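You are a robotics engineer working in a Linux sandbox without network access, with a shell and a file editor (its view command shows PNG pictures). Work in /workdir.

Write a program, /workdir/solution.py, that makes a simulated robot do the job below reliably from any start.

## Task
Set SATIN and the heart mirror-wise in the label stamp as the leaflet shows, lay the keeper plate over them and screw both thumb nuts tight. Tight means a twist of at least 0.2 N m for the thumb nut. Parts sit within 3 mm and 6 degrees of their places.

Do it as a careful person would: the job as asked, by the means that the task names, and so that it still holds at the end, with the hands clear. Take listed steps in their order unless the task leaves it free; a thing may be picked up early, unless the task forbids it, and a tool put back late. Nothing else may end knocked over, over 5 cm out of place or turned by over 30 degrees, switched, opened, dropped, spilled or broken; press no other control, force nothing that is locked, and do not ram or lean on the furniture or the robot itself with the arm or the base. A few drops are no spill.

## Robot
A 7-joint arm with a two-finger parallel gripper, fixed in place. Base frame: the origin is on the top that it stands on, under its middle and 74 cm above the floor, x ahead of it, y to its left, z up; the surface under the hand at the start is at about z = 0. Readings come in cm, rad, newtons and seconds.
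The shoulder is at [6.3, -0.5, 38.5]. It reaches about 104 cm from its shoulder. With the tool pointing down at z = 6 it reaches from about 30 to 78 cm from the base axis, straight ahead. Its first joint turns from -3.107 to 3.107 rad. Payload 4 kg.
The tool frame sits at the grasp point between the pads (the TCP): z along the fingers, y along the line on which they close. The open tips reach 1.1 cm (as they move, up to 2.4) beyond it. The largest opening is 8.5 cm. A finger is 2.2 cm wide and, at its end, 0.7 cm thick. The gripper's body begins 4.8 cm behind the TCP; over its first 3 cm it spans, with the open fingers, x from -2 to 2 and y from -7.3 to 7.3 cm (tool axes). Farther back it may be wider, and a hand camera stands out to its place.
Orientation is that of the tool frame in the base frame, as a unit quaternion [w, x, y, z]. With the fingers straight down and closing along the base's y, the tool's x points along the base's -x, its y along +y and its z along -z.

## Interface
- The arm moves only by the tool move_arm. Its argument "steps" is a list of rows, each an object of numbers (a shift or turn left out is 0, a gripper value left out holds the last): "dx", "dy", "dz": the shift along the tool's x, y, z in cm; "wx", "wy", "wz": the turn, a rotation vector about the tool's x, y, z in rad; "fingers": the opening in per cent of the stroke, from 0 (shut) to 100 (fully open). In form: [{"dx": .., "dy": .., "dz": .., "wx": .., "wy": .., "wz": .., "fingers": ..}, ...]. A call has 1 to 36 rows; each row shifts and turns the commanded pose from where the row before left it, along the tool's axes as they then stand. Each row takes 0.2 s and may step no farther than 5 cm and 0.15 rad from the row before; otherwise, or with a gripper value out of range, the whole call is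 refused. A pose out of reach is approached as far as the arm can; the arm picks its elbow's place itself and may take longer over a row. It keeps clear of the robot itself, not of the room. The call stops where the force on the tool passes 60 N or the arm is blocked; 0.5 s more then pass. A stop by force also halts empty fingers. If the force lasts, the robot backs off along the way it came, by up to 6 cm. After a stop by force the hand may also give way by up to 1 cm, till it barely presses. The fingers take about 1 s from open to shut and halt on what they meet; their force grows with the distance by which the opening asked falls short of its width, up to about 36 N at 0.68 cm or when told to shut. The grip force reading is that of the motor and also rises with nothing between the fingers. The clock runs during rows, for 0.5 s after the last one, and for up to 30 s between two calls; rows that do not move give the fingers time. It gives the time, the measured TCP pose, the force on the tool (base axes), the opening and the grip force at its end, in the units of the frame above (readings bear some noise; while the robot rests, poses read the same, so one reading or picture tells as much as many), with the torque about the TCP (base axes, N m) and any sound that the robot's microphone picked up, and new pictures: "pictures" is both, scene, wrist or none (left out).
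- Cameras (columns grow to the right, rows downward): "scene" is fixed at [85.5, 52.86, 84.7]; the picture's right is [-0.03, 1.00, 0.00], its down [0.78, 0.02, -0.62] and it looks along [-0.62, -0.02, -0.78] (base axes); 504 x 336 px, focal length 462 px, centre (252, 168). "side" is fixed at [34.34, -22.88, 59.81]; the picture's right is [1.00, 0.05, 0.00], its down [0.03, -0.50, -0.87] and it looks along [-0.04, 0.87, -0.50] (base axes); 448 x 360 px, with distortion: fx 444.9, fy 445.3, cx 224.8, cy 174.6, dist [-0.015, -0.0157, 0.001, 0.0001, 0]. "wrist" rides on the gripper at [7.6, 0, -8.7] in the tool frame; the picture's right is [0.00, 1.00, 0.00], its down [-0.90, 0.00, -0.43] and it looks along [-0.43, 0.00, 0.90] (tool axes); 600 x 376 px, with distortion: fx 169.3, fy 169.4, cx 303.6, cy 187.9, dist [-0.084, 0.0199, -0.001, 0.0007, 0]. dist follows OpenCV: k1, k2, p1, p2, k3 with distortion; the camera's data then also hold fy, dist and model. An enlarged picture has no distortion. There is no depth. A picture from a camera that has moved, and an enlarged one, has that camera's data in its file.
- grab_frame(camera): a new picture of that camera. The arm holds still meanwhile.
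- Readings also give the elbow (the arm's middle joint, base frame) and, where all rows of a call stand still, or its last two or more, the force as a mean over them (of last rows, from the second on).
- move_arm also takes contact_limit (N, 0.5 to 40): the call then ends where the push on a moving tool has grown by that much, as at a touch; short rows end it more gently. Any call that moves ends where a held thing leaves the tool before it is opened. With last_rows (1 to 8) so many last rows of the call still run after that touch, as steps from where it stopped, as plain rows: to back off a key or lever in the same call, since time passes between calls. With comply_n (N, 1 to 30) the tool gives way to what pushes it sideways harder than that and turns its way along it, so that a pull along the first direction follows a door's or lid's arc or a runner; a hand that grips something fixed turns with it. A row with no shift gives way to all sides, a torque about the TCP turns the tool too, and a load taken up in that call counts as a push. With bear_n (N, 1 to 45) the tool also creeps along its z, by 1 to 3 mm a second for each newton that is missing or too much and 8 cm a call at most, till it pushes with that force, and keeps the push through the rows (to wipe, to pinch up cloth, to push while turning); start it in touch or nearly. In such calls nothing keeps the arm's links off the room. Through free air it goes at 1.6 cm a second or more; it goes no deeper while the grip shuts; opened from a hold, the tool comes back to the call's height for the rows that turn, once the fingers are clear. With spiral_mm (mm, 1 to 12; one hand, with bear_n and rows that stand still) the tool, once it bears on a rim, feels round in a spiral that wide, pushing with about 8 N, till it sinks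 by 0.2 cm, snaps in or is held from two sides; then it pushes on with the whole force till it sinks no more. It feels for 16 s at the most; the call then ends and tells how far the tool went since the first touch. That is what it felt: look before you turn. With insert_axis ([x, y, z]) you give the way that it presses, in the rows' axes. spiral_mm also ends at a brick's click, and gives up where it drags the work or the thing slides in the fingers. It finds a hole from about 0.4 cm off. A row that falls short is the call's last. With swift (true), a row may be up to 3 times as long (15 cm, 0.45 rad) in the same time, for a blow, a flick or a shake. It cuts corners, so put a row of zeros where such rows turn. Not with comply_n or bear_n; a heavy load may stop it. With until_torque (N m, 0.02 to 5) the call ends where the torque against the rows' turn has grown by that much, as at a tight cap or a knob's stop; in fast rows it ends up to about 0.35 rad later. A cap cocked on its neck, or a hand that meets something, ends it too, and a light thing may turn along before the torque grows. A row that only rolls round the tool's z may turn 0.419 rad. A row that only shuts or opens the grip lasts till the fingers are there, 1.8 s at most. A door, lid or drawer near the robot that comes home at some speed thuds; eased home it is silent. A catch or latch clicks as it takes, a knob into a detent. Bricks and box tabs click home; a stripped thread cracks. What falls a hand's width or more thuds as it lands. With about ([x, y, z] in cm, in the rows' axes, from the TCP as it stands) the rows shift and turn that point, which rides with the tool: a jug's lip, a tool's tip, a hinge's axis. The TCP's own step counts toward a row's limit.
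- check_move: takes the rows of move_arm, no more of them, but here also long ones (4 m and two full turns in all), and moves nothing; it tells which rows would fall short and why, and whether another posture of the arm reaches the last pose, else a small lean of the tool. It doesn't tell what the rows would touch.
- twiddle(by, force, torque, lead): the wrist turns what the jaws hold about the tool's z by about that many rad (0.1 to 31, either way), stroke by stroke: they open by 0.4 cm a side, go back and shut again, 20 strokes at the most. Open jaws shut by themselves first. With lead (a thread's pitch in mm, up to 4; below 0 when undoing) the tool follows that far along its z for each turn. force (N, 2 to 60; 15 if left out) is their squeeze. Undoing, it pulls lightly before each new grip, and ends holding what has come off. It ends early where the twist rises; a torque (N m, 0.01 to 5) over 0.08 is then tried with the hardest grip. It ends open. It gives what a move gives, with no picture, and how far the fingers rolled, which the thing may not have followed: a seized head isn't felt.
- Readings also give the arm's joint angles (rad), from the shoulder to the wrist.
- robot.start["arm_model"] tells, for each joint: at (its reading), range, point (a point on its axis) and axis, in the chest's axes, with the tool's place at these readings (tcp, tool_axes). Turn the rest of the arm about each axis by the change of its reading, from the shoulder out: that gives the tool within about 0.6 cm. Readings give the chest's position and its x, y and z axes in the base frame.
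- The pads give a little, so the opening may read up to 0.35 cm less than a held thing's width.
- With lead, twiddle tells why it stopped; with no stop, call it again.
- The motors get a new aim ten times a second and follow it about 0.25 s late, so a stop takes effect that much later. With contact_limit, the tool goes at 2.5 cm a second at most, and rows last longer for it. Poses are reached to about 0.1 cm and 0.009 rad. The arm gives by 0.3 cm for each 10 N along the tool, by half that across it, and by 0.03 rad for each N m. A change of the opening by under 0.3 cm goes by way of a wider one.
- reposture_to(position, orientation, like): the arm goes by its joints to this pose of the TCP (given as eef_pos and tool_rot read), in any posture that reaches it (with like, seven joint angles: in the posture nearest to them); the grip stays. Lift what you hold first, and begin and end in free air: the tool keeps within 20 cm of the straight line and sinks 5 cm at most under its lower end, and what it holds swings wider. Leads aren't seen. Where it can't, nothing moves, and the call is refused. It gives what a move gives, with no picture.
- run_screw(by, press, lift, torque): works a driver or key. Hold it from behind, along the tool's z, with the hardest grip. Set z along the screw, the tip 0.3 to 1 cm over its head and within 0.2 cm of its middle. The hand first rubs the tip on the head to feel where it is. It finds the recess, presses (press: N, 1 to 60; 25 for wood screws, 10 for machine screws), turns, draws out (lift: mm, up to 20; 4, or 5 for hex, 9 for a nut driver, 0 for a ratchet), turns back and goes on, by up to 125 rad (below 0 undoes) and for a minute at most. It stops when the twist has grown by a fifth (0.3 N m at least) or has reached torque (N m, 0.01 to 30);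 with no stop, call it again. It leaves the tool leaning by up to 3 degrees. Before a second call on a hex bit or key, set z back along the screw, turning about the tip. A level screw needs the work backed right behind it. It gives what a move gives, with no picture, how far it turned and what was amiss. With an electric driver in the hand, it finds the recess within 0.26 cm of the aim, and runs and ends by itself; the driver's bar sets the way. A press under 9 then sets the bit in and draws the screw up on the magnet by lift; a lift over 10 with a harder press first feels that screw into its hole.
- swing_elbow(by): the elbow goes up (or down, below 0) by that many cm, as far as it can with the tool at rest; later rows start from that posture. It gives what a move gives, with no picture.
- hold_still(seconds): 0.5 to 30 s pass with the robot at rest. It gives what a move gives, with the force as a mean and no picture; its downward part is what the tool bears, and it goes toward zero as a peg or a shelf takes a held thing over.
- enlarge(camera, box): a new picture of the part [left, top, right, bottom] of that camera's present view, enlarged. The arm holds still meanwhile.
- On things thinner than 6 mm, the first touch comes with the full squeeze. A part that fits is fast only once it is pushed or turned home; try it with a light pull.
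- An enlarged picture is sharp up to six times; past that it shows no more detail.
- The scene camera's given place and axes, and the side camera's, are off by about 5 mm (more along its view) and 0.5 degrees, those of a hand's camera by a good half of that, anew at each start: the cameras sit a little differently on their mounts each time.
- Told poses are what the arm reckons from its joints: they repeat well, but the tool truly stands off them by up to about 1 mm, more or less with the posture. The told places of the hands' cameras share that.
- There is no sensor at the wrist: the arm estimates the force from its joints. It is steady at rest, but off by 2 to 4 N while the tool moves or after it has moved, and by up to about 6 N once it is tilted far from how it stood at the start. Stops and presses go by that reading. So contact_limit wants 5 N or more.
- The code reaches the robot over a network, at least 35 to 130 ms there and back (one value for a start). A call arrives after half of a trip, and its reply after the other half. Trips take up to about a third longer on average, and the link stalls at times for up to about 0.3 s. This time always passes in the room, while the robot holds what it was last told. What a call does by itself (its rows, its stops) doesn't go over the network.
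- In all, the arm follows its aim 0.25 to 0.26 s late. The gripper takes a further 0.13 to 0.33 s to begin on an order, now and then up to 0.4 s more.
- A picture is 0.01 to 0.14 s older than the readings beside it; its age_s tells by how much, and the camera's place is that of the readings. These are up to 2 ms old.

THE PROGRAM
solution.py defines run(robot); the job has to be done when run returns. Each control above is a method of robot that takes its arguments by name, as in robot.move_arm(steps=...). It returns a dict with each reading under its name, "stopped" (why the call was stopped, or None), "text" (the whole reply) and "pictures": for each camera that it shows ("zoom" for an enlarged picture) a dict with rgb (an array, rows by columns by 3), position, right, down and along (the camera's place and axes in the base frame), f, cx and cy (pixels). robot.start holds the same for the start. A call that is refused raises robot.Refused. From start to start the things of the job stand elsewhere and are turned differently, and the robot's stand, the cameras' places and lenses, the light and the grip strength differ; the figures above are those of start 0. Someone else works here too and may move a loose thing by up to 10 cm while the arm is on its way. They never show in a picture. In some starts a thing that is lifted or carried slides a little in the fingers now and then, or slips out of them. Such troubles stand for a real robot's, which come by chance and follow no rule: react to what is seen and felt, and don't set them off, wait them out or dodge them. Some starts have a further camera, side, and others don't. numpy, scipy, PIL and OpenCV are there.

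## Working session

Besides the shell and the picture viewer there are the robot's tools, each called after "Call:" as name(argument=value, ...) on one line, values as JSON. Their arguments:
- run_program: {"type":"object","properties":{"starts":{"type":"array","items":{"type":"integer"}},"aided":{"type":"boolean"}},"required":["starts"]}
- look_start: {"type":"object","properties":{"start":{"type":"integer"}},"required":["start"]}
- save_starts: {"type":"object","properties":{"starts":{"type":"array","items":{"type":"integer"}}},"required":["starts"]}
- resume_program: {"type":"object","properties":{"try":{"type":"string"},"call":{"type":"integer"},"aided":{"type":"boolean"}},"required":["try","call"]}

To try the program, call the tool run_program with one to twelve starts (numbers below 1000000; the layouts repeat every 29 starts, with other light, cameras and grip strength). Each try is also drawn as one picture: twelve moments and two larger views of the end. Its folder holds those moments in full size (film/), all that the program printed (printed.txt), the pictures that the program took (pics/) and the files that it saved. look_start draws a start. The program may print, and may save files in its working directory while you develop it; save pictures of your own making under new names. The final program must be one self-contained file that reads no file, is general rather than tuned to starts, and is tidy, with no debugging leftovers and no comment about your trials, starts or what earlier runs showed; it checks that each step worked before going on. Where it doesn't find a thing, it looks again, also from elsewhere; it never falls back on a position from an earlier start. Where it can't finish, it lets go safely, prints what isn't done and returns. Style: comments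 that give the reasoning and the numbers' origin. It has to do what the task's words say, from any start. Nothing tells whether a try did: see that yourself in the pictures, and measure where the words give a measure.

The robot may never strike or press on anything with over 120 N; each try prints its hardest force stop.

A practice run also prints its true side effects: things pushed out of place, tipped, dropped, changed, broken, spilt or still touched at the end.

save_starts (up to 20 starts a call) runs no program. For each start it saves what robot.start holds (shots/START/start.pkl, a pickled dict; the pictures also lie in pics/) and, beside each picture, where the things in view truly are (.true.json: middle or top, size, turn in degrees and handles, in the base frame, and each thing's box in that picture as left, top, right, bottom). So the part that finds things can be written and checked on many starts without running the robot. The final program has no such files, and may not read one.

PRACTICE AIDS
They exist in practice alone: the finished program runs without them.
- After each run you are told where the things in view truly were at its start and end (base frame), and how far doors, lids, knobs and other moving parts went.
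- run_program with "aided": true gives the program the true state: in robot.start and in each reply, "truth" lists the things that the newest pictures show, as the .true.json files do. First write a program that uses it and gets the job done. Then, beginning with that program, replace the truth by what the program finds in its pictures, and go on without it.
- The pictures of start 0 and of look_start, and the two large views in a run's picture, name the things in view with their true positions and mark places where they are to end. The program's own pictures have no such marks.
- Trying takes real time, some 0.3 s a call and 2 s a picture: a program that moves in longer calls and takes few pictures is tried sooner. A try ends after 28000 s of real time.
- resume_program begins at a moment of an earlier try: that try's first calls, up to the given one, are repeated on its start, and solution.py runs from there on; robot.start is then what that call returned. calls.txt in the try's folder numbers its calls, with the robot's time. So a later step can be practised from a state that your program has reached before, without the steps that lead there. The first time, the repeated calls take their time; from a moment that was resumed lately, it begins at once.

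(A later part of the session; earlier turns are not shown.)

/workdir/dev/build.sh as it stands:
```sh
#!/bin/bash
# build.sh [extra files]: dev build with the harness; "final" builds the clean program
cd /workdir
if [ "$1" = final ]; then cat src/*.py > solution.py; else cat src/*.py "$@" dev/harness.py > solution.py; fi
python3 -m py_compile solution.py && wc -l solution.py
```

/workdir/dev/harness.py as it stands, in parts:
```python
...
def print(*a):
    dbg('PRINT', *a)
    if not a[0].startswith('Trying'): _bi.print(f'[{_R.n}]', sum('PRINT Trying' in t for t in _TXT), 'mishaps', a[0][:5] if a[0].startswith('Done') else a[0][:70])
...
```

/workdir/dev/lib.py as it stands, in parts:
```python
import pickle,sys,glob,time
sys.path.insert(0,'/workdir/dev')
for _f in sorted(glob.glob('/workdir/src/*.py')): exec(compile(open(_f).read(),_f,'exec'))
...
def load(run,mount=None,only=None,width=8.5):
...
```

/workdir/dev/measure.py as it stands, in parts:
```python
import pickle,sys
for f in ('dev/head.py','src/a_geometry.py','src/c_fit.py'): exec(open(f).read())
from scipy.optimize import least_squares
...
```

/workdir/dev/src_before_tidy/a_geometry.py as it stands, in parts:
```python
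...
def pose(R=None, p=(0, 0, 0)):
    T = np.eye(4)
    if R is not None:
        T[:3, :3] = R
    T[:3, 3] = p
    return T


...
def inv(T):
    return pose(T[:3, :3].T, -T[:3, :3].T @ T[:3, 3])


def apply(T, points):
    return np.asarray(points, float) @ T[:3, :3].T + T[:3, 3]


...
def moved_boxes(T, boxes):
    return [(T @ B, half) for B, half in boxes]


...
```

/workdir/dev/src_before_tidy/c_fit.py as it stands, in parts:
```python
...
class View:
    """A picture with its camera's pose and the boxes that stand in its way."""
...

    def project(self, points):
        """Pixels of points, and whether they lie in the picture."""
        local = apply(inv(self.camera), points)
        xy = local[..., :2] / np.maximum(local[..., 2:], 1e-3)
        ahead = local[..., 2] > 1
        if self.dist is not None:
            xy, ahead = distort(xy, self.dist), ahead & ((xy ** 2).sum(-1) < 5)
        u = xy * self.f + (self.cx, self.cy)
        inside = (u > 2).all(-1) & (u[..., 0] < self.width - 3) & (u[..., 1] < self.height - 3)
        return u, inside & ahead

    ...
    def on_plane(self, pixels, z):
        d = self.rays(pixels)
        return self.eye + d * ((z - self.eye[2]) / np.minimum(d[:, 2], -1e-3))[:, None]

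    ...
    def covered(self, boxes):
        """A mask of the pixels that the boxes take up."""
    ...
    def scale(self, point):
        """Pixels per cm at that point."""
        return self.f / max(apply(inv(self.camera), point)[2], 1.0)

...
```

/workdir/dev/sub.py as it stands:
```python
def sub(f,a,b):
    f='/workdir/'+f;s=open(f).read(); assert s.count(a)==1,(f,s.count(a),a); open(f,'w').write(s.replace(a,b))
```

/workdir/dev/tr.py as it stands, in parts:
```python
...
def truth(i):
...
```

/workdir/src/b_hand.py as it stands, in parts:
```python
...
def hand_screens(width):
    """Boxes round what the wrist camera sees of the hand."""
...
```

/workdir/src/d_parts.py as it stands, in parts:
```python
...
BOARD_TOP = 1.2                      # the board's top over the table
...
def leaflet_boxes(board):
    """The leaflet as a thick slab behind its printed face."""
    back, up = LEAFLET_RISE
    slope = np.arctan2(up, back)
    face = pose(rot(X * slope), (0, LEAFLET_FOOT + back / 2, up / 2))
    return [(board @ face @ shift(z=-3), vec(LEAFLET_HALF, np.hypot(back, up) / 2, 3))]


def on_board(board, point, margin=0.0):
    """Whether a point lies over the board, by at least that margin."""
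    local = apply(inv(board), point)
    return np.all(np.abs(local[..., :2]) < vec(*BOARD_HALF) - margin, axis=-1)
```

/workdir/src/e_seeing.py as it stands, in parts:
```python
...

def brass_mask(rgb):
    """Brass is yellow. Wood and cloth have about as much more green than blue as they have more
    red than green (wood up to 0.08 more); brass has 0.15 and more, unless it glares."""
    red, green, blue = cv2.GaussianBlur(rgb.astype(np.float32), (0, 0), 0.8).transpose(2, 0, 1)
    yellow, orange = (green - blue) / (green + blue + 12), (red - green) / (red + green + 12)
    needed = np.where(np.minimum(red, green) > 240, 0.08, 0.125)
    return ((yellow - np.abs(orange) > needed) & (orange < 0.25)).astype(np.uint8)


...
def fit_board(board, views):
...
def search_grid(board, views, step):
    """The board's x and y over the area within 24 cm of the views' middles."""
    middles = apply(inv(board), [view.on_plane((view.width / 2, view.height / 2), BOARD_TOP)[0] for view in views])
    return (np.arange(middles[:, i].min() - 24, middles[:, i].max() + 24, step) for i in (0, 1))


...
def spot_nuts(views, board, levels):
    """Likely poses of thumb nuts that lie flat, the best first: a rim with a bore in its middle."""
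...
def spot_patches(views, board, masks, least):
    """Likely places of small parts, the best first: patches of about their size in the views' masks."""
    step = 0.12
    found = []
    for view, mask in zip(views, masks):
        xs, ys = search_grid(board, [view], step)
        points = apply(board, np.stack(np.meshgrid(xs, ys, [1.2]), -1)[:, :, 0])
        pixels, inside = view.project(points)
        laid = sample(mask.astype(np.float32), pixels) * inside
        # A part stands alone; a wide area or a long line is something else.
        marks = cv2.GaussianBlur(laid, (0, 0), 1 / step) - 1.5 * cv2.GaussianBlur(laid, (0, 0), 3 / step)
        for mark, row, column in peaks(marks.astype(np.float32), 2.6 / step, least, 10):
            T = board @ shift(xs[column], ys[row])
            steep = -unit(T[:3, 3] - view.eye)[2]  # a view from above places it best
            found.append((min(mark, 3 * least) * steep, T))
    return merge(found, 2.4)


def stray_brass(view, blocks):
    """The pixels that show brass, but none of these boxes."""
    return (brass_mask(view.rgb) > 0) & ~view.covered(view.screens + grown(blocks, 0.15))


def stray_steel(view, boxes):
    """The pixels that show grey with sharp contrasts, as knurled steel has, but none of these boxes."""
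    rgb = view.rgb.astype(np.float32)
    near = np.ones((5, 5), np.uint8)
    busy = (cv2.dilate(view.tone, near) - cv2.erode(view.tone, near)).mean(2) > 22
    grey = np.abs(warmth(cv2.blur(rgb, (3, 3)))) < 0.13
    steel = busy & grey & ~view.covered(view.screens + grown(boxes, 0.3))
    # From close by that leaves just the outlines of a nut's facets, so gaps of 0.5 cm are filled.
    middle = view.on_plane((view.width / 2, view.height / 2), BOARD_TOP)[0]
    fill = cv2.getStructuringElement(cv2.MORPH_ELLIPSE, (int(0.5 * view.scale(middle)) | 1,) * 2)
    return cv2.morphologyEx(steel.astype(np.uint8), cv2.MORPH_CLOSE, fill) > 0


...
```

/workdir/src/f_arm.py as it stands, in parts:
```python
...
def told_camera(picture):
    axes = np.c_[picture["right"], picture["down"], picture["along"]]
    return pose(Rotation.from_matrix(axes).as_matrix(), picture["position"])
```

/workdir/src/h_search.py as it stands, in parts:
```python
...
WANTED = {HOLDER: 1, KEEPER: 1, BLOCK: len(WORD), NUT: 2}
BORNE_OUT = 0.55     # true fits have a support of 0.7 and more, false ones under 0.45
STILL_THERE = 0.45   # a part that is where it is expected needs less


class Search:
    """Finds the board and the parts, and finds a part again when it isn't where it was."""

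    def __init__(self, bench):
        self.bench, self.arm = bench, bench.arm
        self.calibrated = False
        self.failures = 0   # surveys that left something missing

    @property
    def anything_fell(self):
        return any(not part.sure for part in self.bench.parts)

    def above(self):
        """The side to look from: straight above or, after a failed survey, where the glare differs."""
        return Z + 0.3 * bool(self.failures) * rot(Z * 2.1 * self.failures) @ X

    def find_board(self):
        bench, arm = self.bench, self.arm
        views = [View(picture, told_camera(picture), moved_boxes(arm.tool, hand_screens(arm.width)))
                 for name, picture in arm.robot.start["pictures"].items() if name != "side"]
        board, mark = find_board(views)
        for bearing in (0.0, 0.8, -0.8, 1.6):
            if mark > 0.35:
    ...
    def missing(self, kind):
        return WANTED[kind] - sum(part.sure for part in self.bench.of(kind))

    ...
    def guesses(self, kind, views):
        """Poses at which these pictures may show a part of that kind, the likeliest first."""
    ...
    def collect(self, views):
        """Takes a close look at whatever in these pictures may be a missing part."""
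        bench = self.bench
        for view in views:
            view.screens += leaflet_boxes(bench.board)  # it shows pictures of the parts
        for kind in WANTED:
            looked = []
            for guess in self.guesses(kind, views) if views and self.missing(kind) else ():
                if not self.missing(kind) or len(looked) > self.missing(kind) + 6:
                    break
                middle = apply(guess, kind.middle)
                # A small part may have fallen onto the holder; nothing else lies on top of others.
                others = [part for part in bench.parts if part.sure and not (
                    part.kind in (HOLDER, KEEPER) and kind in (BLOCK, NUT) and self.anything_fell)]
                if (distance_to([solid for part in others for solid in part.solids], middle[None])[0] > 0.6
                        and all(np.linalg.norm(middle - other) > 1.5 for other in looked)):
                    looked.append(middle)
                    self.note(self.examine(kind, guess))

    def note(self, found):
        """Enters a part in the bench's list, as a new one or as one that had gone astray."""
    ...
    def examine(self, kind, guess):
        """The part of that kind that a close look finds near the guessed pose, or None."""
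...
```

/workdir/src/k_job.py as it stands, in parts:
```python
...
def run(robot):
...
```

Call:
save_starts(starts=[1012,1013,1014,1015,1016,1017,1018,1019,1020,1022,1023,1000,1001,1002,1003,1004,1005,1006,1007,1009])

```text
shots/1012: start.pkl, pics/000_scene.true.json, pics/000_wrist.true.json, pics/000_side.true.json
shots/1013: start.pkl, pics/000_scene.true.json, pics/000_wrist.true.json, pics/000_side.true.json
shots/1014: start.pkl, pics/000_scene.true.json, pics/000_wrist.true.json, pics/000_side.true.json
shots/1015: start.pkl, pics/000_scene.true.json, pics/000_wrist.true.json, pics/000_side.true.json
shots/1016: start.pkl, pics/000_scene.true.json, pics/000_wrist.true.json, pics/000_side.true.json
shots/1017: start.pkl, pics/000_scene.true.json, pics/000_wrist.true.json, pics/000_side.true.json
shots/1018: start.pkl, pics/000_scene.true.json, pics/000_wrist.true.json, pics/000_side.true.json
shots/1019: start.pkl, pics/000_scene.true.json, pics/000_wrist.true.json, pics/000_side.true.json
shots/1020: start.pkl, pics/000_scene.true.json, pics/000_wrist.true.json, pics/000_side.true.json
shots/1022: start.pkl, pics/000_scene.true.json, pics/000_wrist.true.json, pics/000_side.true.json
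shots/1023: start.pkl, pics/000_scene.true.json, pics/000_wrist.true.json, pics/000_side.true.json
shots/1000: start.pkl, pics/000_scene.true.json, pics/000_wrist.true.json, pics/000_side.true.json
shots/1001: start.pkl, pics/000_scene.true.json, pics/000_wrist.true.json, pics/000_side.true.json
shots/1002: start.pkl, pics/000_scene.true.json, pics/000_wrist.true.json, pics/000_side.true.json
shots/1003: start.pkl, pics/000_scene.true.json, pics/000_wrist.true.json, pics/000_side.true.json
shots/1004: start.pkl, pics/000_scene.true.json, pics/000_wrist.true.json, pics/000_side.true.json
shots/1005: start.pkl, pics/000_scene.true.json, pics/000_wrist.true.json, pics/000_side.true.json
shots/1006: start.pkl, pics/000_scene.true.json, pics/000_wrist.true.json, pics/000_side.true.json
shots/1007: start.pkl, pics/000_scene.true.json, pics/000_wrist.true.json, pics/000_side.true.json
shots/1009: start.pkl, pics/000_scene.true.json, pics/000_wrist.true.json, pics/000_side.true.json
```

```bash
cd /workdir; cat > dev/e1.py <<'E'
import sys; sys.path.insert(0,'/workdir/dev')
from sub import sub
sub('src/c_fit.py','''    def project(self, points):
''','''    @property
    def middle(self):
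        """The point in the picture's middle, at the height of the board."""
        return self.on_plane((self.width / 2, self.height / 2), BOARD_TOP)[0]

    def project(self, points):
''')
sub('src/e_seeing.py','''def brass_mask(rgb):
    """Brass is yellow. Wood and cloth have about as much more green than blue as they have more
    red than green (wood up to 0.08 more); brass has 0.15 and more, unless it glares."""
    red, green, blue = cv2.GaussianBlur(rgb.astype(np.float32), (0, 0), 0.8).transpose(2, 0, 1)
    yellow, orange = (green - blue) / (green + blue + 12), (red - green) / (red + green + 12)
    needed = np.where(np.minimum(red, green) > 240, 0.08, 0.125)
    return ((yellow - np.abs(orange) > needed) & (orange < 0.25)).astype(np.uint8)
''','''def brass_mask(view):
    """Brass is yellow. Wood and cloth have about as much more green than blue as they have more
    red than green (wood up to 0.08 more); brass has 0.15 and more, unless it glares."""
    red, green, blue = cv2.GaussianBlur(view.rgb.astype(np.float32), (0, 0), 0.8).transpose(2, 0, 1)
    yellow, orange = (green - blue) / (green + blue + 12), (red - green) / (red + green + 12)
    needed = np.where(np.minimum(red, green) > 240, 0.08, 0.125)
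    # Overexposed wood turns as yellow as that, but over more than the 4 cm that a block can span.
    _, patches, sizes, _ = cv2.connectedComponentsWithStats(((red > 235) & (yellow > 0.04)).astype(np.uint8))
    sunlit = (patches > 0) & (sizes[:, 2:4].max(1) > 4.5 * view.scale(view.middle))[patches]
    return (yellow - np.abs(orange) > needed) & (orange < 0.25) & ~sunlit
''')
sub('src/e_seeing.py','''    return (brass_mask(view.rgb) > 0) & ~view.covered(''','''    return brass_mask(view) & ~view.covered(''')
sub('src/e_seeing.py','''    middle = view.on_plane((view.width / 2, view.height / 2), BOARD_TOP)[0]
    fill = cv2.getStructuringElement(cv2.MORPH_ELLIPSE, (int(0.5 * view.scale(middle)) | 1,) * 2)
''','''    fill = cv2.getStructuringElement(cv2.MORPH_ELLIPSE, (int(0.5 * view.scale(view.middle)) | 1,) * 2)
''')
sub('src/e_seeing.py','''    middles = apply(inv(board), [view.on_plane((view.width / 2, view.height / 2), BOARD_TOP)[0] for view in views])
''','''    middles = apply(inv(board), [view.middle for view in views])
''')
sub('src/e_seeing.py','''            found.append((min(mark, 3 * least) * steep, T))
''','''            likely = 1.0 if on_board(board, T[:3, 3], -1) else 0.5
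            found.append((min(mark, 3 * least) * steep * likely, T))
''')
sub('src/h_search.py','''        for kind in WANTED:
            looked = []
            for guess in self.guesses(kind, views) if views and self.missing(kind) else ():
                if not self.missing(kind) or len(looked) > self.missing(kind) + 6:
                    break
''','''        for kind in WANTED:
            looked, misses = [], 0
            for guess in self.guesses(kind, views) if views and self.missing(kind) else ():
                if not self.missing(kind) or misses == MOST_MISSES:
                    break
''')
sub('src/h_search.py','''                    self.note(self.examine(kind, guess))

    def note''','''                    misses += self.note(self.examine(kind, guess)) is None

    def note''')
sub('src/h_search.py','''STILL_THERE = 0.45   # a part that is where it is expected needs less
''','''STILL_THERE = 0.45   # a part that is where it is expected needs less
MOST_MISSES = 8      # after so many close looks in vain, new pictures promise more than further guesses
''')
E
python3 dev/e1.py; cat > dev/t_tiles.py <<'E'
import sys; sys.path.insert(0,'/workdir/dev')
from lib import *
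from multiprocessing import Pool
def one(run):
    st=int(run.split('start')[1])
    if not os.path.exists(f'/workdir/shots/{st}'): return run+' no shots'
    T=truth(st)
    s=pickle.load(open(f'/workdir/shots/{st}/start.pkl','rb'))
    tool=pose(np.diag([-1.,1,-1]),s['eef_pos'])
    w,x,y,z=s['tool_rot']; tool[:3,:3]=Rotation.from_quat((x,y,z,w)).as_matrix()
    board,_=find_board([View(p,told_camera(p),moved_boxes(tool,hand_screens(8.5))) for n,p in s['pictures'].items() if n!='side'])
    calls=[int(l.split()[0]) for l in open(f'/workdir/runs/{run}/calls.txt') if 'enlarge' in l][:6]
    vs=load(run,only=calls); board=fit_board(board,vs)
    for v in vs: v.screens+=leaflet_boxes(board)
    blocks=[np.array(t['centre']) for k,t in T.items() if 'block' in k]; nuts=[np.array(t['centre']) for k,t in T.items() if 'nut' in k]
    f=spot_patches(vs,board,[stray_brass(v,[]) for v in vs],0.03)
    a=''.join('B' if any(np.linalg.norm((b-G[:3,3])[:2])<2 for b in blocks) else ('o' if on_board(board,G[:3,3]) else '.') for m,G in f)
    f=spot_nuts(vs,board,[0.0])[:4]
    b=''.join('N' if any(np.linalg.norm((b-G[:3,3])[:2])<2 for b in nuts) else '.' for m,G in f)
    return f'{run} {len(blocks)} {a:30s} {len(nuts)} {b}'
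runs=sorted(os.path.basename(r) for r in glob.glob('/workdir/runs/017_*')+glob.glob('/workdir/runs/026_*')+glob.glob('/workdir/runs/016_*'))
with Pool(4) as p:
    for r in p.imap(one,runs): print(r,flush=True)
E
nproc; time python3 dev/t_tiles.py
```

```text
2
016_start10 6 BBBBBB.                        2 NN..
016_start11 6 BBBBBB                         2 NN..
016_start14 6 BBBBBB                         2 NN..
016_start18 6 BBBBBB                         2 NN..
016_start20 6 BBBBBB.                        2 NN..
016_start21 6 BBBBBB..                       2 NN..
016_start24 6 BBBBBBB                        2 NN..
016_start25 6 BBBBBB                         2 NN..
016_start28 6 BBBBBBBo                       2 NN..
016_start5 6 BBBBBB                         2 NN..
016_start8 6 BBBBBBo                        2 NN..
016_start9 6 BBBBBB.                        2 NN..
017_start1000 6 BBBBBB                         2 NN..
017_start1001 6 BBBBBBBBo                      2 NN..
017_start1002 6 BBBBBB                         2 NN..
017_start1003 6 BBBBBB                         2 NN..
017_start1004 6 BBBBBBo                        2 NN..
017_start1005 6 BBBBBB                         2 NN..
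017_start1006 6 BBBBBB                         2 NN..
017_start1007 6 BBBBBB.                        2 NN..
017_start1008 6 BBBBBBB                        2 NN..
017_start1009 6 BBBBBB.                        2 NN..
017_start1010 no shots
017_start1011 6 BBBBBBo                        2 NN..
026_start1012 6 BBBBBBo                        2 NN..
026_start1013 6 BBBBBBo                        2 NN..
026_start1014 6 BBBBBB                         2 NN..
026_start1015 6 BBBBBBo                        2 NN..
026_start1016 6 BBBBBBBBB                      2 NN..
026_start1017 6 BBBBBB.                        2 NN..
026_start1018 6 BBBBBB.                        2 NN..
026_start1019 6 BBBBBB                         2 NN..
026_start1020 6 BBBBBB                         2 NN..
026_start1021 6 BBBBBB                         2 NN..
026_start1022 6 BBBBBB                         2 NN..
026_start1023 6 BBBBBB                         2 NN..
real	3m16.017s
user	6m18.257s
sys	0m7.585s
```

```bash
cd /workdir; python3 dev/unused.py; dev/build.sh final
```

```text
unused ['_', '__init__', '__str__', 'run']
undefined []
long []
2456 solution.py
```

Call:
run_program(starts=[1021], aided=false)

```text
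start 1021: the program ran to its end; ended at 1078 s after 419 calls; force stops 0; side effects: none; picture: runs/029_start1021/film.png
truly, at the start (base frame, cm): type holder middle [48.1, 3.6, 3.9], turned -135.0 degrees; letter s block middle [74.0, 11.9, 2.7], turned 178.0 degrees; letter a block middle [61.5, 16.7, 2.7], turned 43.0 degrees; letter t block middle [81.1, 20.8, 2.7], turned 111.0 degrees; letter i block middle [63.5, 31.0, 2.7], turned -146.0 degrees; letter n block middle [40.7, 11.9, 2.7], turned -172.0 degrees; heart block middle [52.5, 25.1, 2.7], turned 2.0 degrees; keeper plate middle [37.4, -14.1, 2.7], turned -135.0 degrees; thumb nut middle [59.5, -2.2, 2.0], turned -8.0 degrees; thumb nut middle [20.5, -12.2, 2.0], turned 86.0 degrees
truly, at the end (base frame, cm): type holder middle [48.1, 3.6, 3.9], turned -136.0 degrees; letter s block middle [45.2, 0.7, 4.3], turned -136.0 degrees; letter a block middle [46.4, 1.8, 4.3], turned -136.0 degrees; letter t block middle [47.5, 2.9, 4.3], turned -136.0 degrees; letter i block middle [48.7, 4.1, 4.3], turned -136.0 degrees; letter n block middle [49.8, 5.2, 4.3], turned -136.0 degrees; heart block middle [51.0, 6.3, 4.3], turned -136.0 degrees; keeper plate middle [48.2, 3.6, 5.0], turned -136.0 degrees; thumb nut middle [52.9, 8.3, 6.1], turned -14.0 degrees; thumb nut middle [43.3, -1.1, 6.1], turned 65.0 degrees; stamp kit board middle [56.5, -5.0, 1.2], turned -135.0 degrees; stamp leaflet middle [69.5, -18.0, 14.5], turned -135.0 degrees
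Done: SATIN and the heart are set, the keeper plate is on and both thumb nuts are tight.
```

Call:
run_program(starts=[1024,1025,1026,1027,1028,1029,1030,1031,1032,1033,1034,1035], aided=false)

```text
start 1024: the program ran to its end; ended at 1099 s after 460 calls; force stops 0; side effects: none; picture: runs/030_start1024/film.png
truly, at the start (base frame, cm): type holder middle [45.3, 13.7, 3.9], turned 147.0 degrees; letter s block middle [68.6, 12.0, 2.7], turned 157.0 degrees; letter a block middle [72.0, 38.7, 2.7], turned -78.0 degrees; letter t block middle [56.3, 20.7, 2.7], turned -160.0 degrees; letter i block middle [66.2, 34.0, 2.7], turned 94.0 degrees; letter n block middle [61.2, 18.8, 2.7], turned 169.0 degrees; heart block middle [75.1, 17.8, 2.7], turned -168.0 degrees; keeper plate middle [45.6, -6.0, 2.7], turned -135.0 degrees; thumb nut middle [74.0, 10.9, 2.0], turned 165.0 degrees; thumb nut middle [57.2, -8.5, 2.0], turned 143.0 degrees; stamp kit board middle [64.7, 3.2, 1.2], turned -135.0 degrees; stamp leaflet middle [77.7, -9.8, 14.5], turned -135.0 degrees
truly, at the end (base frame, cm): type holder middle [46.3, 11.6, 3.9], turned 147.0 degrees; letter s block middle [42.9, 13.8, 4.3], turned 147.0 degrees; letter a block middle [44.2, 13.0, 4.3], turned 147.0 degrees; letter t block middle [45.6, 12.1, 4.3], turned 147.0 degrees; letter i block middle [46.9, 11.2, 4.3], turned -33.0 degrees; letter n block middle [48.3, 10.3, 4.3], turned 147.0 degrees; heart block middle [49.6, 9.5, 4.3], turned 147.0 degrees; keeper plate middle [46.3, 11.6, 5.0], turned 147.0 degrees; thumb nut middle [40.7, 15.2, 6.1], turned 168.0 degrees; thumb nut middle [51.9, 8.0, 6.1], turned 126.0 degrees; stamp kit board middle [64.7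, 3.2, 1.2], turned -135.0 degrees; stamp leaflet middle [77.7, -9.8, 14.5], turned -135.0 degrees; teal scrunchie middle [16.1, -10.1, 1.4], its own corners [[17.0, -7.4, 1.5], [13.2, -9.6, 1.3], [16.1, -12.9, 1.3], [18.8, -9.2, 1.4]], 71% lying open; small dish middle [13.1, -13.1, 0.5], turned -135.0 degrees
Done: SATIN and the heart are set, the keeper plate is on and both thumb nuts are tight.

start 1025: the program ran to its end; ended at 1140 s after 459 calls; force stops 0; side effects: none; picture: runs/030_start1025/film.png
truly, at the start (base frame, cm): type holder middle [49.5, 15.4, 3.9], turned 83.0 degrees; letter s block middle [39.1, 26.1, 2.7], turned -113.0 degrees; letter a block middle [24.1, 27.1, 1.4], turned -171.0 degrees; letter t block middle [58.4, 30.2, 2.7], turned -26.0 degrees; letter i block middle [58.0, 35.6, 2.7], turned -19.0 degrees; letter n block middle [38.6, 35.5, 2.7], turned 131.0 degrees; heart block middle [39.8, 12.3, 2.7], turned 15.0 degrees; keeper plate middle [82.1, 25.0, 2.7], turned -1.0 degrees; thumb nut middle [81.6, 11.4, 2.0], turned 33.0 degrees; thumb nut middle [58.0, 13.6, 2.0], turned -116.0 degrees; stamp kit board middle [62.2, 32.4, 1.2], turned -1.0 degrees; stamp leaflet middle [62.6, 50.8, 14.5], turned -1.0 degrees; red scrunchie middle [18.6, 21.0, 1.4], its own corners [[16.9, 18.7, 1.4], [20.5, 19.0, 1.3], [20.3, 23.4, 1.3], [16.9, 23.3, 1.4]], 72% lying open; ribbon reel middle [18.6, 30.0, 1.5], turned 0.0 degrees
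truly, at the end (base frame, cm): type holder middle [49.4, 15.4, 3.9], turned 83.0 degrees; letter s block middle [49.9, 19.4, 4.3], turned 83.0 degrees; letter a block middle [49.7, 17.8, 4.3], turned 83.0 degrees; letter t block middle [49.5, 16.2, 4.3], turned 83.0 degrees; letter i block middle [49.3, 14.7, 4.3], turned 83.0 degrees; letter n block middle [49.1, 13.1, 4.3], turned 83.0 degrees; heart block middle [48.9, 11.4, 4.3], turned 83.0 degrees; keeper plate middle [49.5, 15.4, 5.0], turned 83.0 degrees; thumb nut middle [50.2, 22.0, 6.1], turned 23.0 degrees; thumb nut middle [48.6, 8.7, 6.1], turned -158.0 degrees; stamp kit board middle [62.2, 32.4, 1.2], turned -1.0 degrees; red scrunchie middle [18.6, 21.0, 1.4], its own corners [[16.9, 18.7, 1.4], [20.5, 19.0, 1.3], [20.3, 23.4, 1.3], [16.9, 23.3, 1.4]], 72% lying open; ribbon reel middle [18.6, 30.0, 1.5], turned 0.0 degrees; stamp leaflet middle [62.6, 50.8, 14.5], turned -1.0 degrees; order tray middle [14.5, 25.5, 0.6], turned 0.0 degrees; pink hair claw middle [10.4, 21.0, 1.9], turned 0.0 degrees
Trying again: the S block slipped out of the fingers.
Done: SATIN and the heart are set, the keeper plate is on and both thumb nuts are tight.

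start 1026: the program ran to its end; ended at 1121 s after 455 calls; force stops 0; side effects: none; picture: runs/030_start1026/film.png
truly, at the start (base frame, cm): type holder middle [11.6, 64.5, 3.9], turned -146.0 degrees; letter s block middle [29.1, 52.9, 2.7], turned -127.0 degrees; letter a block middle [43.4, 61.6, 2.7], turned 107.0 degrees; letter t block middle [-2.5, 56.8, 2.7], turned 92.0 degrees; letter i block middle [16.8, 52.7, 2.7], turned -98.0 degrees; letter n block middle [-10.0, 43.0, 2.7], turned 98.0 degrees; heart block middle [4.8, 43.1, 2.7], turned -85.0 degrees; keeper plate middle [32.2, 76.7, 2.7], turned 45.0 degrees; thumb nut middle [34.2, 55.9, 2.0], turned 171.0 degrees; thumb nut middle [27.9, 83.7, 2.0], turned -75.0 degrees; red scrunchie middle [-8.8, 28.0, 1.4], its own corners [[-8.3, 25.2, 1.4], [-6.0, 28.0, 1.3], [-9.2, 30.9, 1.3], [-11.5, 28.5, 1.4]], 71% lying open; stamp kit board middle [13.1, 67.5, 1.2], turned 45.0 degrees; ribbon reel middle [-15.1, 34.4, 1.5], turned 45.0 degrees; stamp leaflet middle [0.1, 80.5, 14.5], turned 45.0 degrees
truly, at the end (base frame, cm): type holder middle [11.6, 64.5, 3.9], turned -145.0 degrees; letter s block middle [8.3, 62.1, 4.3], turned -145.0 degrees; letter a block middle [9.6, 63.1, 4.3], turned -145.0 degrees; letter t block middle [10.9, 64.0, 4.3], turned -145.0 degrees; letter i block middle [12.2, 64.9, 4.3], turned -145.0 degrees; letter n block middle [13.6, 65.8, 4.3], turned 35.0 degrees; heart block middle [15.0, 66.8, 4.3], turned -145.0 degrees; keeper plate middle [11.7, 64.4, 5.0], turned 35.0 degrees; thumb nut middle [6.1, 60.7, 6.1], turned 127.0 degrees; thumb nut middle [17.1, 68.3, 6.1], turned -116.0 degrees; stamp kit board middle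 [13.1, 67.5, 1.2], turned 45.0 degrees; stamp leaflet middle [0.1, 80.5, 14.5], turned 45.0 degrees; ribbon reel middle [-15.1, 34.4, 1.5], turned 45.0 degrees; red scrunchie middle [-8.8, 28.0, 1.4], its own corners [[-8.3, 25.2, 1.4], [-6.0, 28.0, 1.3], [-9.2, 30.9, 1.3], [-11.5, 28.5, 1.4]], 71% lying open
Trying again: the fingers missed the S block.
Done: SATIN and the heart are set, the keeper plate is on and both thumb nuts are tight.

start 1027: the program ran to its end; ended at 1170 s after 458 calls; force stops 0; side effects: none; picture: runs/030_start1027/film.png
truly, at the start (base frame, cm): type holder middle [56.0, -2.2, 3.9], turned -39.0 degrees; letter s block middle [71.4, 7.7, 2.7], turned -22.0 degrees; letter a block middle [67.5, 17.6, 2.7], turned -97.0 degrees; letter t block middle [59.2, 16.9, 2.7], turned -62.0 degrees; letter i block middle [52.9, 28.2, 2.7], turned 97.0 degrees; letter n block middle [32.8, 2.4, 2.7], turned -96.0 degrees; heart block middle [64.5, 26.2, 2.7], turned -168.0 degrees; keeper plate middle [31.8, -19.4, 2.7], turned -135.0 degrees; thumb nut middle [49.8, -14.4, 2.0], turned 3.0 degrees; thumb nut middle [25.5, 1.5, 2.0], turned 20.0 degrees
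truly, at the end (base frame, cm): type holder middle [54.0, -1.2, 3.9], turned -39.0 degrees; letter s block middle [57.1, -3.7, 4.3], turned 141.0 degrees; letter a block middle [55.9, -2.8, 4.3], turned -39.0 degrees; letter t block middle [54.7, -1.7, 4.3], turned -39.0 degrees; letter i block middle [53.4, -0.7, 4.3], turned -39.0 degrees; letter n block middle [52.2, 0.3, 4.3], turned 140.0 degrees; heart block middle [50.8, 1.4, 4.3], turned -39.0 degrees; keeper plate middle [53.9, -1.1, 5.0], turned 141.0 degrees; thumb nut middle [48.8, 3.0, 6.1], turned -107.0 degrees; thumb nut middle [59.2, -5.4, 6.1], turned 35.0 degrees; stamp kit board middle [50.9, -10.2, 1.2], turned -135.0 degrees; stamp leaflet middle [63.8, -23.2, 14.5], turned -135.0 degrees; ribbon reel middle [78.8, 22.2, 1.5], turned -135.0 degrees; red scrunchie middle [72.4, 28.6, 1.4], its own corners [[72.0, 31.3, 1.4], [69.6, 28.6, 1.3], [72.9, 25.6, 1.3], [75.2, 28.1, 1.4]], 71% lying open; order tray middle [78.5, 28.3, 0.6], turned -135.0 degrees
Trying again: the fingers missed the S block.
Trying again: the heart block slipped out of the fingers.
Done: SATIN and the heart are set, the keeper plate is on and both thumb nuts are tight.

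start 1028: the program ran to its end; ended at 1108 s after 429 calls; force stops 0; side effects: none; picture: runs/030_start1028/film.png
truly, at the start (base frame, cm): type holder middle [40.5, 26.9, 3.9], turned 107.0 degrees; letter s block middle [16.9, 22.7, 2.7], turned -117.0 degrees; letter a block middle [59.1, 29.5, 2.7], turned 68.0 degrees; letter t block middle [25.5, 22.2, 2.7], turned -152.0 degrees; letter i block middle [24.5, 44.0, 2.7], turned 58.0 degrees; letter n block middle [47.9, 43.7, 2.7], turned -124.0 degrees; heart block middle [4.0, 33.6, 1.7], turned 85.0 degrees; keeper plate middle [62.4, 37.3, 2.7], turned 0.0 degrees; thumb nut middle [57.4, 17.5, 2.0], turned -134.0 degrees; thumb nut middle [64.9, 43.5, 2.0], turned 60.0 degrees; stamp kit board middle [42.4, 44.3, 1.2], turned 0.0 degrees; stamp leaflet middle [42.4, 62.7, 14.5], turned 0.0 degrees; ribbon reel middle [-1.4, 40.0, 1.5], turned 0.0 degrees; red scrunchie middle [-1.4, 31.0, 1.4], its own corners [[-3.1, 28.7, 1.4], [0.6, 29.0, 1.3], [0.3, 33.4, 1.3], [-3.1, 33.3, 1.4]], 72% lying open; order tray middle [-5.5, 35.5, 0.6], turned 0.0 degrees; hair pin tin middle [-9.6, 40.0, 1.4], turned 0.0 degrees
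truly, at the end (base frame, cm): type holder middle [40.5, 26.9, 3.9], turned 107.0 degrees; letter s block middle [39.4, 30.8, 4.3], turned -73.0 degrees; letter a block middle [39.8, 29.2, 4.3], turned 107.0 degrees; letter t block middle [40.3, 27.7, 4.3], turned 107.0 degrees; letter i block middle [40.8, 26.2, 4.3], turned 107.0 degrees; letter n block middle [41.2, 24.6, 4.3], turned -73.0 degrees; heart block middle [41.7, 23.0, 4.3], turned 107.0 degrees; keeper plate middle [40.5, 26.8, 5.0], turned 106.0 degrees; thumb nut middle [42.5, 20.5, 6.1], turned -164.0 degrees; thumb nut middle [38.6, 33.3, 6.1], turned 26.0 degrees; stamp kit board middle [42.4, 44.3, 1.2], turned 0.0 degrees; stamp leaflet middle [42.4, 62.7, 14.5], turned 0.0 degrees; red scrunchie middle [-1.4, 31.0, 1.4], its own corners [[-3.1, 28.7, 1.4], [0.6, 29.0, 1.3], [0.3, 33.4, 1.3], [-3.1, 33.3, 1.4]], 72% lying open; ribbon reel middle [-1.4, 40.0, 1.5], turned 0.0 degrees
Trying again: the fingers missed the A block.
Done: SATIN and the heart are set, the keeper plate is on and both thumb nuts are tight.

start 1029: the program ran to its end; ended at 1089 s after 437 calls; force stops 0; side effects: none; picture: runs/030_start1029/film.png
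truly, at the start (base frame, cm): type holder middle [45.0, 21.4, 3.9], turned 31.0 degrees; letter s block middle [63.1, 14.1, 2.7], turned 81.0 degrees; letter a block middle [68.2, 15.0, 2.7], turned -91.0 degrees; letter t block middle [65.8, 23.3, 2.7], turned -59.0 degrees; letter i block middle [77.6, 17.0, 2.7], turned 28.0 degrees; letter n block middle [58.9, 32.8, 2.7], turned -154.0 degrees; heart block middle [70.0, 30.6, 2.7], turned 101.0 degrees; keeper plate middle [44.7, -5.9, 2.7], turned -134.0 degrees; thumb nut middle [66.2, 4.4, 2.0], turned -155.0 degrees; thumb nut middle [56.2, -8.0, 2.0], turned -89.0 degrees
truly, at the end (base frame, cm): type holder middle [47.1, 19.4, 3.9], turned 31.0 degrees; letter s block middle [50.6, 21.5, 4.3], turned 31.0 degrees; letter a block middle [49.2, 20.7, 4.3], turned 31.0 degrees; letter t block middle [47.8, 19.9, 4.3], turned 31.0 degrees; letter i block middle [46.4, 19.1, 4.3], turned 31.0 degrees; letter n block middle [45.0, 18.3, 4.3], turned -149.0 degrees; heart block middle [43.7, 17.4, 4.3], turned 31.0 degrees; keeper plate middle [47.0, 19.5, 5.0], turned -149.0 degrees; thumb nut middle [52.8, 22.8, 6.1], turned 178.0 degrees; thumb nut middle [41.3, 16.0, 6.1], turned -52.0 degrees; stamp kit board middle [63.6, 3.7, 1.2], turned -134.0 degrees; stamp leaflet middle [76.9, -8.9, 14.5], turned -134.0 degrees; teal scrunchie middle [16.1, -10.1, 1.4], its own corners [[17.0, -7.4, 1.5], [13.2, -9.6, 1.3], [16.1, -12.9, 1.3], [18.8, -9.2, 1.4]], 71% lying open
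Done: SATIN and the heart are set, the keeper plate is on and both thumb nuts are tight.

start 1030: the program ran to its end; ended at 1137 s after 439 calls; force stops 0; side effects: none; picture: runs/030_start1030/film.png
truly, at the start (base frame, cm): type holder middle [60.5, 2.3, 3.9], turned 129.0 degrees; letter s block middle [56.9, 23.5, 2.7], turned -16.0 degrees; letter a block middle [63.4, 38.0, 2.7], turned 54.0 degrees; letter t block middle [48.2, 24.8, 2.7], turned 165.0 degrees; letter i block middle [81.9, 15.5, 2.7], turned -1.0 degrees; letter n block middle [57.7, -5.0, 2.7], turned 167.0 degrees; heart block middle [60.2, 28.7, 2.7], turned 100.0 degrees; keeper plate middle [46.7, -6.1, 2.7], turned -135.0 degrees; thumb nut middle [73.1, 8.1, 2.0], turned 13.0 degrees; thumb nut middle [30.4, -8.8, 2.0], turned -62.0 degrees; stamp kit board middle [65.8, 3.1, 1.2], turned -135.0 degrees
truly, at the end (base frame, cm): type holder middle [60.5, 2.3, 3.9], turned 129.0 degrees; letter s block middle [58.0, 5.5, 4.3], turned -51.0 degrees; letter a block middle [59.0, 4.2, 4.3], turned 129.0 degrees; letter t block middle [60.0, 3.0, 4.3], turned 129.0 degrees; letter i block middle [61.0, 1.7, 4.3], turned -51.0 degrees; letter n block middle [62.0, 0.5, 4.3], turned -51.0 degrees; heart block middle [63.0, -0.7, 4.3], turned 129.0 degrees; keeper plate middle [60.5, 2.4, 5.0], turned 129.0 degrees; thumb nut middle [64.7, -2.9, 6.1], turned -54.0 degrees; thumb nut middle [56.3, 7.5, 6.1], turned 41.0 degrees; stamp kit board middle [65.8, 3.1, 1.2], turned -135.0 degrees; stamp leaflet middle [78.8, -10.0, 14.5], turned -135.0 degrees
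Trying again: the keeper plate slipped out of the fingers.
Done: SATIN and the heart are set, the keeper plate is on and both thumb nuts are tight.

start 1031: the program ran to its end; ended at 1112 s after 457 calls; force stops 0; side effects: none; picture: runs/030_start1031/film.png
truly, at the start (base frame, cm): type holder middle [38.4, 25.8, 3.9], turned 174.0 degrees; letter s block middle [25.2, 27.5, 2.7], turned -12.0 degrees; letter a block middle [56.1, 19.6, 2.7], turned 99.0 degrees; letter t block middle [19.7, 23.4, 2.7], turned -50.0 degrees; letter i block middle [23.1, 45.7, 2.7], turned -160.0 degrees; letter n block middle [45.5, 39.1, 2.7], turned 158.0 degrees; heart block middle [63.6, 25.3, 2.7], turned -104.0 degrees; keeper plate middle [72.2, 37.4, 2.7], turned 0.0 degrees; thumb nut middle [72.0, 44.2, 2.0], turned -137.0 degrees; thumb nut middle [62.9, 19.0, 2.0], turned 124.0 degrees; stamp leaflet middle [52.2, 62.7, 14.5], turned 0.0 degrees; stamp kit board middle [52.2, 44.3, 1.2], turned 0.0 degrees; ribbon reel middle [8.6, 40.0, 1.5], turned 0.0 degrees; red scrunchie middle [8.6, 31.0, 1.4], its own corners [[7.0, 28.7, 1.4], [10.6, 29.0, 1.3], [10.3, 33.4, 1.3], [7.0, 33.3, 1.4]], 71% lying open
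truly, at the end (base frame, cm): type holder middle [38.3, 25.7, 3.9], turned 174.0 degrees; letter s block middle [34.3, 26.2, 4.3], turned -6.0 degrees; letter a block middle [35.9, 26.0, 4.3], turned 174.0 degrees; letter t block middle [37.5, 25.8, 4.3], turned 174.0 degrees; letter i block middle [39.1, 25.6, 4.3], turned 174.0 degrees; letter n block middle [40.7, 25.5, 4.3], turned 174.0 degrees; heart block middle [42.4, 25.3, 4.3], turned 174.0 degrees; keeper plate middle [38.3, 25.8, 5.0], turned -7.0 degrees; thumb nut middle [45.0, 25.1, 6.1], turned -171.0 degrees; thumb nut middle [31.7, 26.4, 6.1], turned 166.0 degrees; stamp kit board middle [52.2, 44.3, 1.2], turned 0.0 degrees; red scrunchie middle [8.6, 31.0, 1.4], its own corners [[7.0, 28.7, 1.4], [10.6, 29.0, 1.3], [10.3, 33.4, 1.3], [7.0, 33.3, 1.4]], 71% lying open; ribbon reel middle [8.6, 40.0, 1.5], turned 0.0 degrees; stamp leaflet middle [52.2, 62.7, 14.5], turned 0.0 degrees; order tray middle [4.5, 35.5, 0.6], turned 0.0 degrees; pink hair claw middle [0.4, 31.0, 1.9], turned 0.0 degrees
Trying again: the thumb nut slipped out of the fingers.
Trying again: the thumb nut slipped out of the fingers.
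Done: SATIN and the heart are set, the keeper plate is on and both thumb nuts are tight.

start 1032: the program ran to its end; ended at 1048 s after 447 calls; force stops 0; side effects: none; picture: runs/030_start1032/film.png
truly, at the start (base frame, cm): type holder middle [54.5, 14.2, 3.9], turned 0.0 degrees; letter s block middle [44.3, 23.1, 2.7], turned -68.0 degrees; letter a block middle [33.1, 32.7, 2.7], turned 179.0 degrees; letter t block middle [63.7, 22.6, 2.7], turned 167.0 degrees; letter i block middle [53.4, 37.4, 2.7], turned -23.0 degrees; letter n block middle [27.8, 24.7, 2.7], turned 35.0 degrees; heart block middle [30.8, 40.3, 2.7], turned -15.0 degrees; keeper plate middle [72.4, 33.9, 2.7], turned 2.0 degrees; thumb nut middle [48.5, 32.5, 2.0], turned -140.0 degrees; thumb nut middle [77.0, 42.5, 2.0], turned 167.0 degrees; stamp leaflet middle [51.7, 58.7, 14.5], turned 2.0 degrees; stamp kit board middle [52.2, 40.4, 1.2], turned 2.0 degrees; ribbon reel middle [8.6, 40.0, 1.5], turned 0.0 degrees; red scrunchie middle [8.6, 31.0, 1.4], its own corners [[7.0, 28.7, 1.4], [10.6, 29.0, 1.3], [10.3, 33.4, 1.3], [7.0, 33.3, 1.4]], 71% lying open; order tray middle [4.5, 35.5, 0.6], turned 0.0 degrees
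truly, at the end (base frame, cm): type holder middle [54.5, 14.2, 3.9], turned 0.0 degrees; letter s block middle [58.5, 14.2, 4.3], turned 180.0 degrees; letter a block middle [56.9, 14.3, 4.3], turned 0.0 degrees; letter t block middle [55.3, 14.3, 4.3], turned 0.0 degrees; letter i block middle [53.7, 14.3, 4.3], turned 0.0 degrees; letter n block middle [52.1, 14.3, 4.3], turned 0.0 degrees; heart block middle [50.5, 14.3, 4.3], turned 0.0 degrees; keeper plate middle [54.5, 14.3, 5.0], turned 0.0 degrees; thumb nut middle [61.2, 14.2, 6.1], turned 171.0 degrees; thumb nut middle [47.8, 14.3, 6.1], turned 111.0 degrees; stamp kit board middle [52.3, 40.4, 1.2], turned 2.0 degrees; stamp leaflet middle [51.7, 58.7, 14.5], turned 2.0 degrees; teal scrunchie middle [95.8, 18.5, 1.4], its own corners [[93.3, 17.3, 1.5], [97.5, 16.1, 1.3], [97.8, 20.5, 1.3], [93.2, 19.8, 1.4]], 71% lying open
Done: SATIN and the heart are set, the keeper plate is on and both thumb nuts are tight.

start 1033: the program ran to its end; ended at 1171 s after 452 calls; force stops 0; side effects: none; picture: runs/030_start1033/film.png
truly, at the start (base frame, cm): type holder middle [64.0, -7.2, 3.9], turned -67.0 degrees; letter s block middle [40.3, 7.7, 2.7], turned 39.0 degrees; letter a block middle [37.7, -5.3, 2.7], turned -101.0 degrees; letter t block middle [33.6, -3.6, 2.7], turned 75.0 degrees; letter i block middle [56.1, 10.8, 2.7], turned 176.0 degrees; letter n block middle [51.6, -27.1, 2.7], turned -70.0 degrees; heart block middle [33.6, 13.8, 1.7], turned -132.0 degrees; keeper plate middle [77.3, -25.2, 2.7], turned -45.0 degrees; thumb nut middle [61.9, -30.2, 2.0], turned 121.0 degrees; thumb nut middle [46.5, -15.3, 2.0], turned 147.0 degrees; stamp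 kit board middle [68.2, -6.1, 1.2], turned -45.0 degrees
truly, at the end (base frame, cm): type holder middle [64.0, -7.2, 3.9], turned -67.0 degrees; letter s block middle [65.6, -10.9, 4.3], turned -67.0 degrees; letter a block middle [65.0, -9.4, 4.3], turned -67.0 degrees; letter t block middle [64.3, -8.0, 4.3], turned -67.0 degrees; letter i block middle [63.7, -6.5, 4.3], turned 113.0 degrees; letter n block middle [63.1, -5.0, 4.3], turned -67.0 degrees; heart block middle [62.5, -3.5, 4.3], turned -68.0 degrees; keeper plate middle [64.0, -7.1, 5.0], turned -68.0 degrees; thumb nut middle [61.4, -1.0, 6.1], turned 73.0 degrees; thumb nut middle [66.6, -13.3, 6.1], turned -123.0 degrees; stamp kit board middle [68.2, -6.1, 1.2], turned -45.0 degrees; stamp leaflet middle [81.3, 6.8, 14.5], turned -45.0 degrees; ribbon reel middle [34.4, 22.2, 1.5], turned -45.0 degrees; red scrunchie middle [28.0, 15.9, 1.4], its own corners [[25.2, 15.4, 1.4], [28.0, 13.0, 1.3], [30.9, 16.3, 1.3], [28.4, 18.6, 1.4]], 71% lying open
Trying again: the fingers missed the T block.
Done: SATIN and the heart are set, the keeper plate is on and both thumb nuts are tight.

start 1034: the program ran to its end; ended at 1052 s after 421 calls; force stops 0; side effects: none; picture: runs/030_start1034/film.png
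truly, at the start (base frame, cm): type holder middle [60.9, 23.2, 3.9], turned -6.0 degrees; letter s block middle [37.4, 30.2, 2.7], turned 129.0 degrees; letter a block middle [36.9, 42.0, 2.7], turned -133.0 degrees; letter t block middle [46.9, 34.4, 2.7], turned -56.0 degrees; letter i block middle [26.1, 39.8, 2.7], turned -81.0 degrees; letter n block middle [33.8, 24.2, 2.7], turned 103.0 degrees; heart block middle [41.8, 28.0, 2.7], turned -26.0 degrees; keeper plate middle [77.0, 31.5, 2.7], turned 0.0 degrees; thumb nut middle [80.5, 12.5, 2.0], turned 163.0 degrees; thumb nut middle [65.7, 14.4, 2.0], turned -55.0 degrees; ribbon reel middle [13.6, 35.0, 1.5], turned 0.0 degrees; hair pin tin middle [5.4, 35.0, 1.4], turned 0.0 degrees; order tray middle [9.5, 30.5, 0.6], turned 0.0 degrees; red scrunchie middle [13.6, 26.0, 1.4], its own corners [[12.0, 23.7, 1.4], [15.6, 24.0, 1.3], [15.3, 28.4, 1.3], [12.0, 28.3, 1.4]], 71% lying open; stamp leaflet middle [57.0, 56.9, 14.5], turned 0.0 degrees; pink hair claw middle [5.4, 26.0, 1.9], turned 0.0 degrees
truly, at the end (base frame, cm): type holder middle [60.9, 23.2, 3.9], turned -7.0 degrees; letter s block middle [64.9, 22.8, 4.3], turned -7.0 degrees; letter a block middle [63.3, 23.0, 4.3], turned -7.0 degrees; letter t block middle [61.7, 23.1, 4.3], turned -7.0 degrees; letter i block middle [60.2, 23.3, 4.3], turned 173.0 degrees; letter n block middle [58.6, 23.5, 4.3], turned -7.0 degrees; heart block middle [57.0, 23.7, 4.3], turned -7.0 degrees; keeper plate middle [60.8, 23.3, 5.0], turned -7.0 degrees; thumb nut middle [67.5, 22.5, 6.1], turned 147.0 degrees; thumb nut middle [54.2, 24.0, 6.1], turned -105.0 degrees; stamp kit board middle [57.0, 38.5, 1.2], turned 0.0 degrees; stamp leaflet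 middle [57.0, 56.9, 14.5], turned 0.0 degrees; teal scrunchie middle [100.8, 13.5, 1.4], its own corners [[98.3, 12.3, 1.5], [102.5, 11.1, 1.3], [102.8, 15.5, 1.3], [98.2, 14.8, 1.4]], 71% lying open
Done: SATIN and the heart are set, the keeper plate is on and both thumb nuts are tight.

start 1035: the program ran to its end; ended at 1284 s after 484 calls; force stops 0; side effects: none; picture: runs/030_start1035/film.png
truly, at the start (base frame, cm): type holder middle [69.1, 27.6, 3.9], turned 44.0 degrees; letter s block middle [54.1, 30.6, 2.7], turned -34.0 degrees; letter a block middle [72.9, 19.7, 2.7], turned 145.0 degrees; letter t block middle [89.2, 30.3, 2.7], turned -157.0 degrees; letter i block middle [69.9, 14.7, 2.7], turned 144.0 degrees; letter n block middle [63.8, 39.1, 2.7], turned -132.0 degrees; heart block middle [48.5, 17.1, 2.7], turned -112.0 degrees; keeper plate middle [52.6, 0.6, 2.7], turned -132.0 degrees; thumb nut middle [75.6, 8.5, 2.0], turned 59.0 degrees; thumb nut middle [42.2, -3.2, 2.0], turned -66.0 degrees; stamp kit board middle [71.3, 10.7, 1.2], turned -132.0 degrees
truly, at the end (base frame, cm): type holder middle [63.2, 23.7, 3.9], turned 44.0 degrees; letter s block middle [66.1, 26.5, 4.3], turned 44.0 degrees; letter a block middle [65.0, 25.4, 4.3], turned 44.0 degrees; letter t block middle [63.8, 24.3, 4.3], turned 44.0 degrees; letter i block middle [62.6, 23.2, 4.3], turned -136.0 degrees; letter n block middle [61.5, 22.1, 4.3], turned -136.0 degrees; heart block middle [60.3, 21.0, 4.3], turned 44.0 degrees; keeper plate middle [63.1, 23.8, 5.0], turned -136.0 degrees; thumb nut middle [58.3, 19.0, 6.1], turned 82.0 degrees; thumb nut middle [68.0, 28.3, 6.1], turned -110.0 degrees; stamp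 kit board middle [71.3, 10.7, 1.2], turned -132.0 degrees; stamp leaflet middle [84.9, -1.6, 14.5], turned -132.0 degrees; red scrunchie middle [93.6, 49.8, 1.4], its own corners [[93.2, 52.6, 1.4], [90.8, 49.8, 1.3], [94.1, 46.9, 1.3], [96.4, 49.3, 1.4]], 71% lying open; ribbon reel middle [100.0, 43.4, 1.5], turned -135.0 degrees
Trying again: the heart block slipped out of the fingers.
Trying again: the heart block slipped out of the fingers.
Done: SATIN and the heart are set, the keeper plate is on and both thumb nuts are tight.
```

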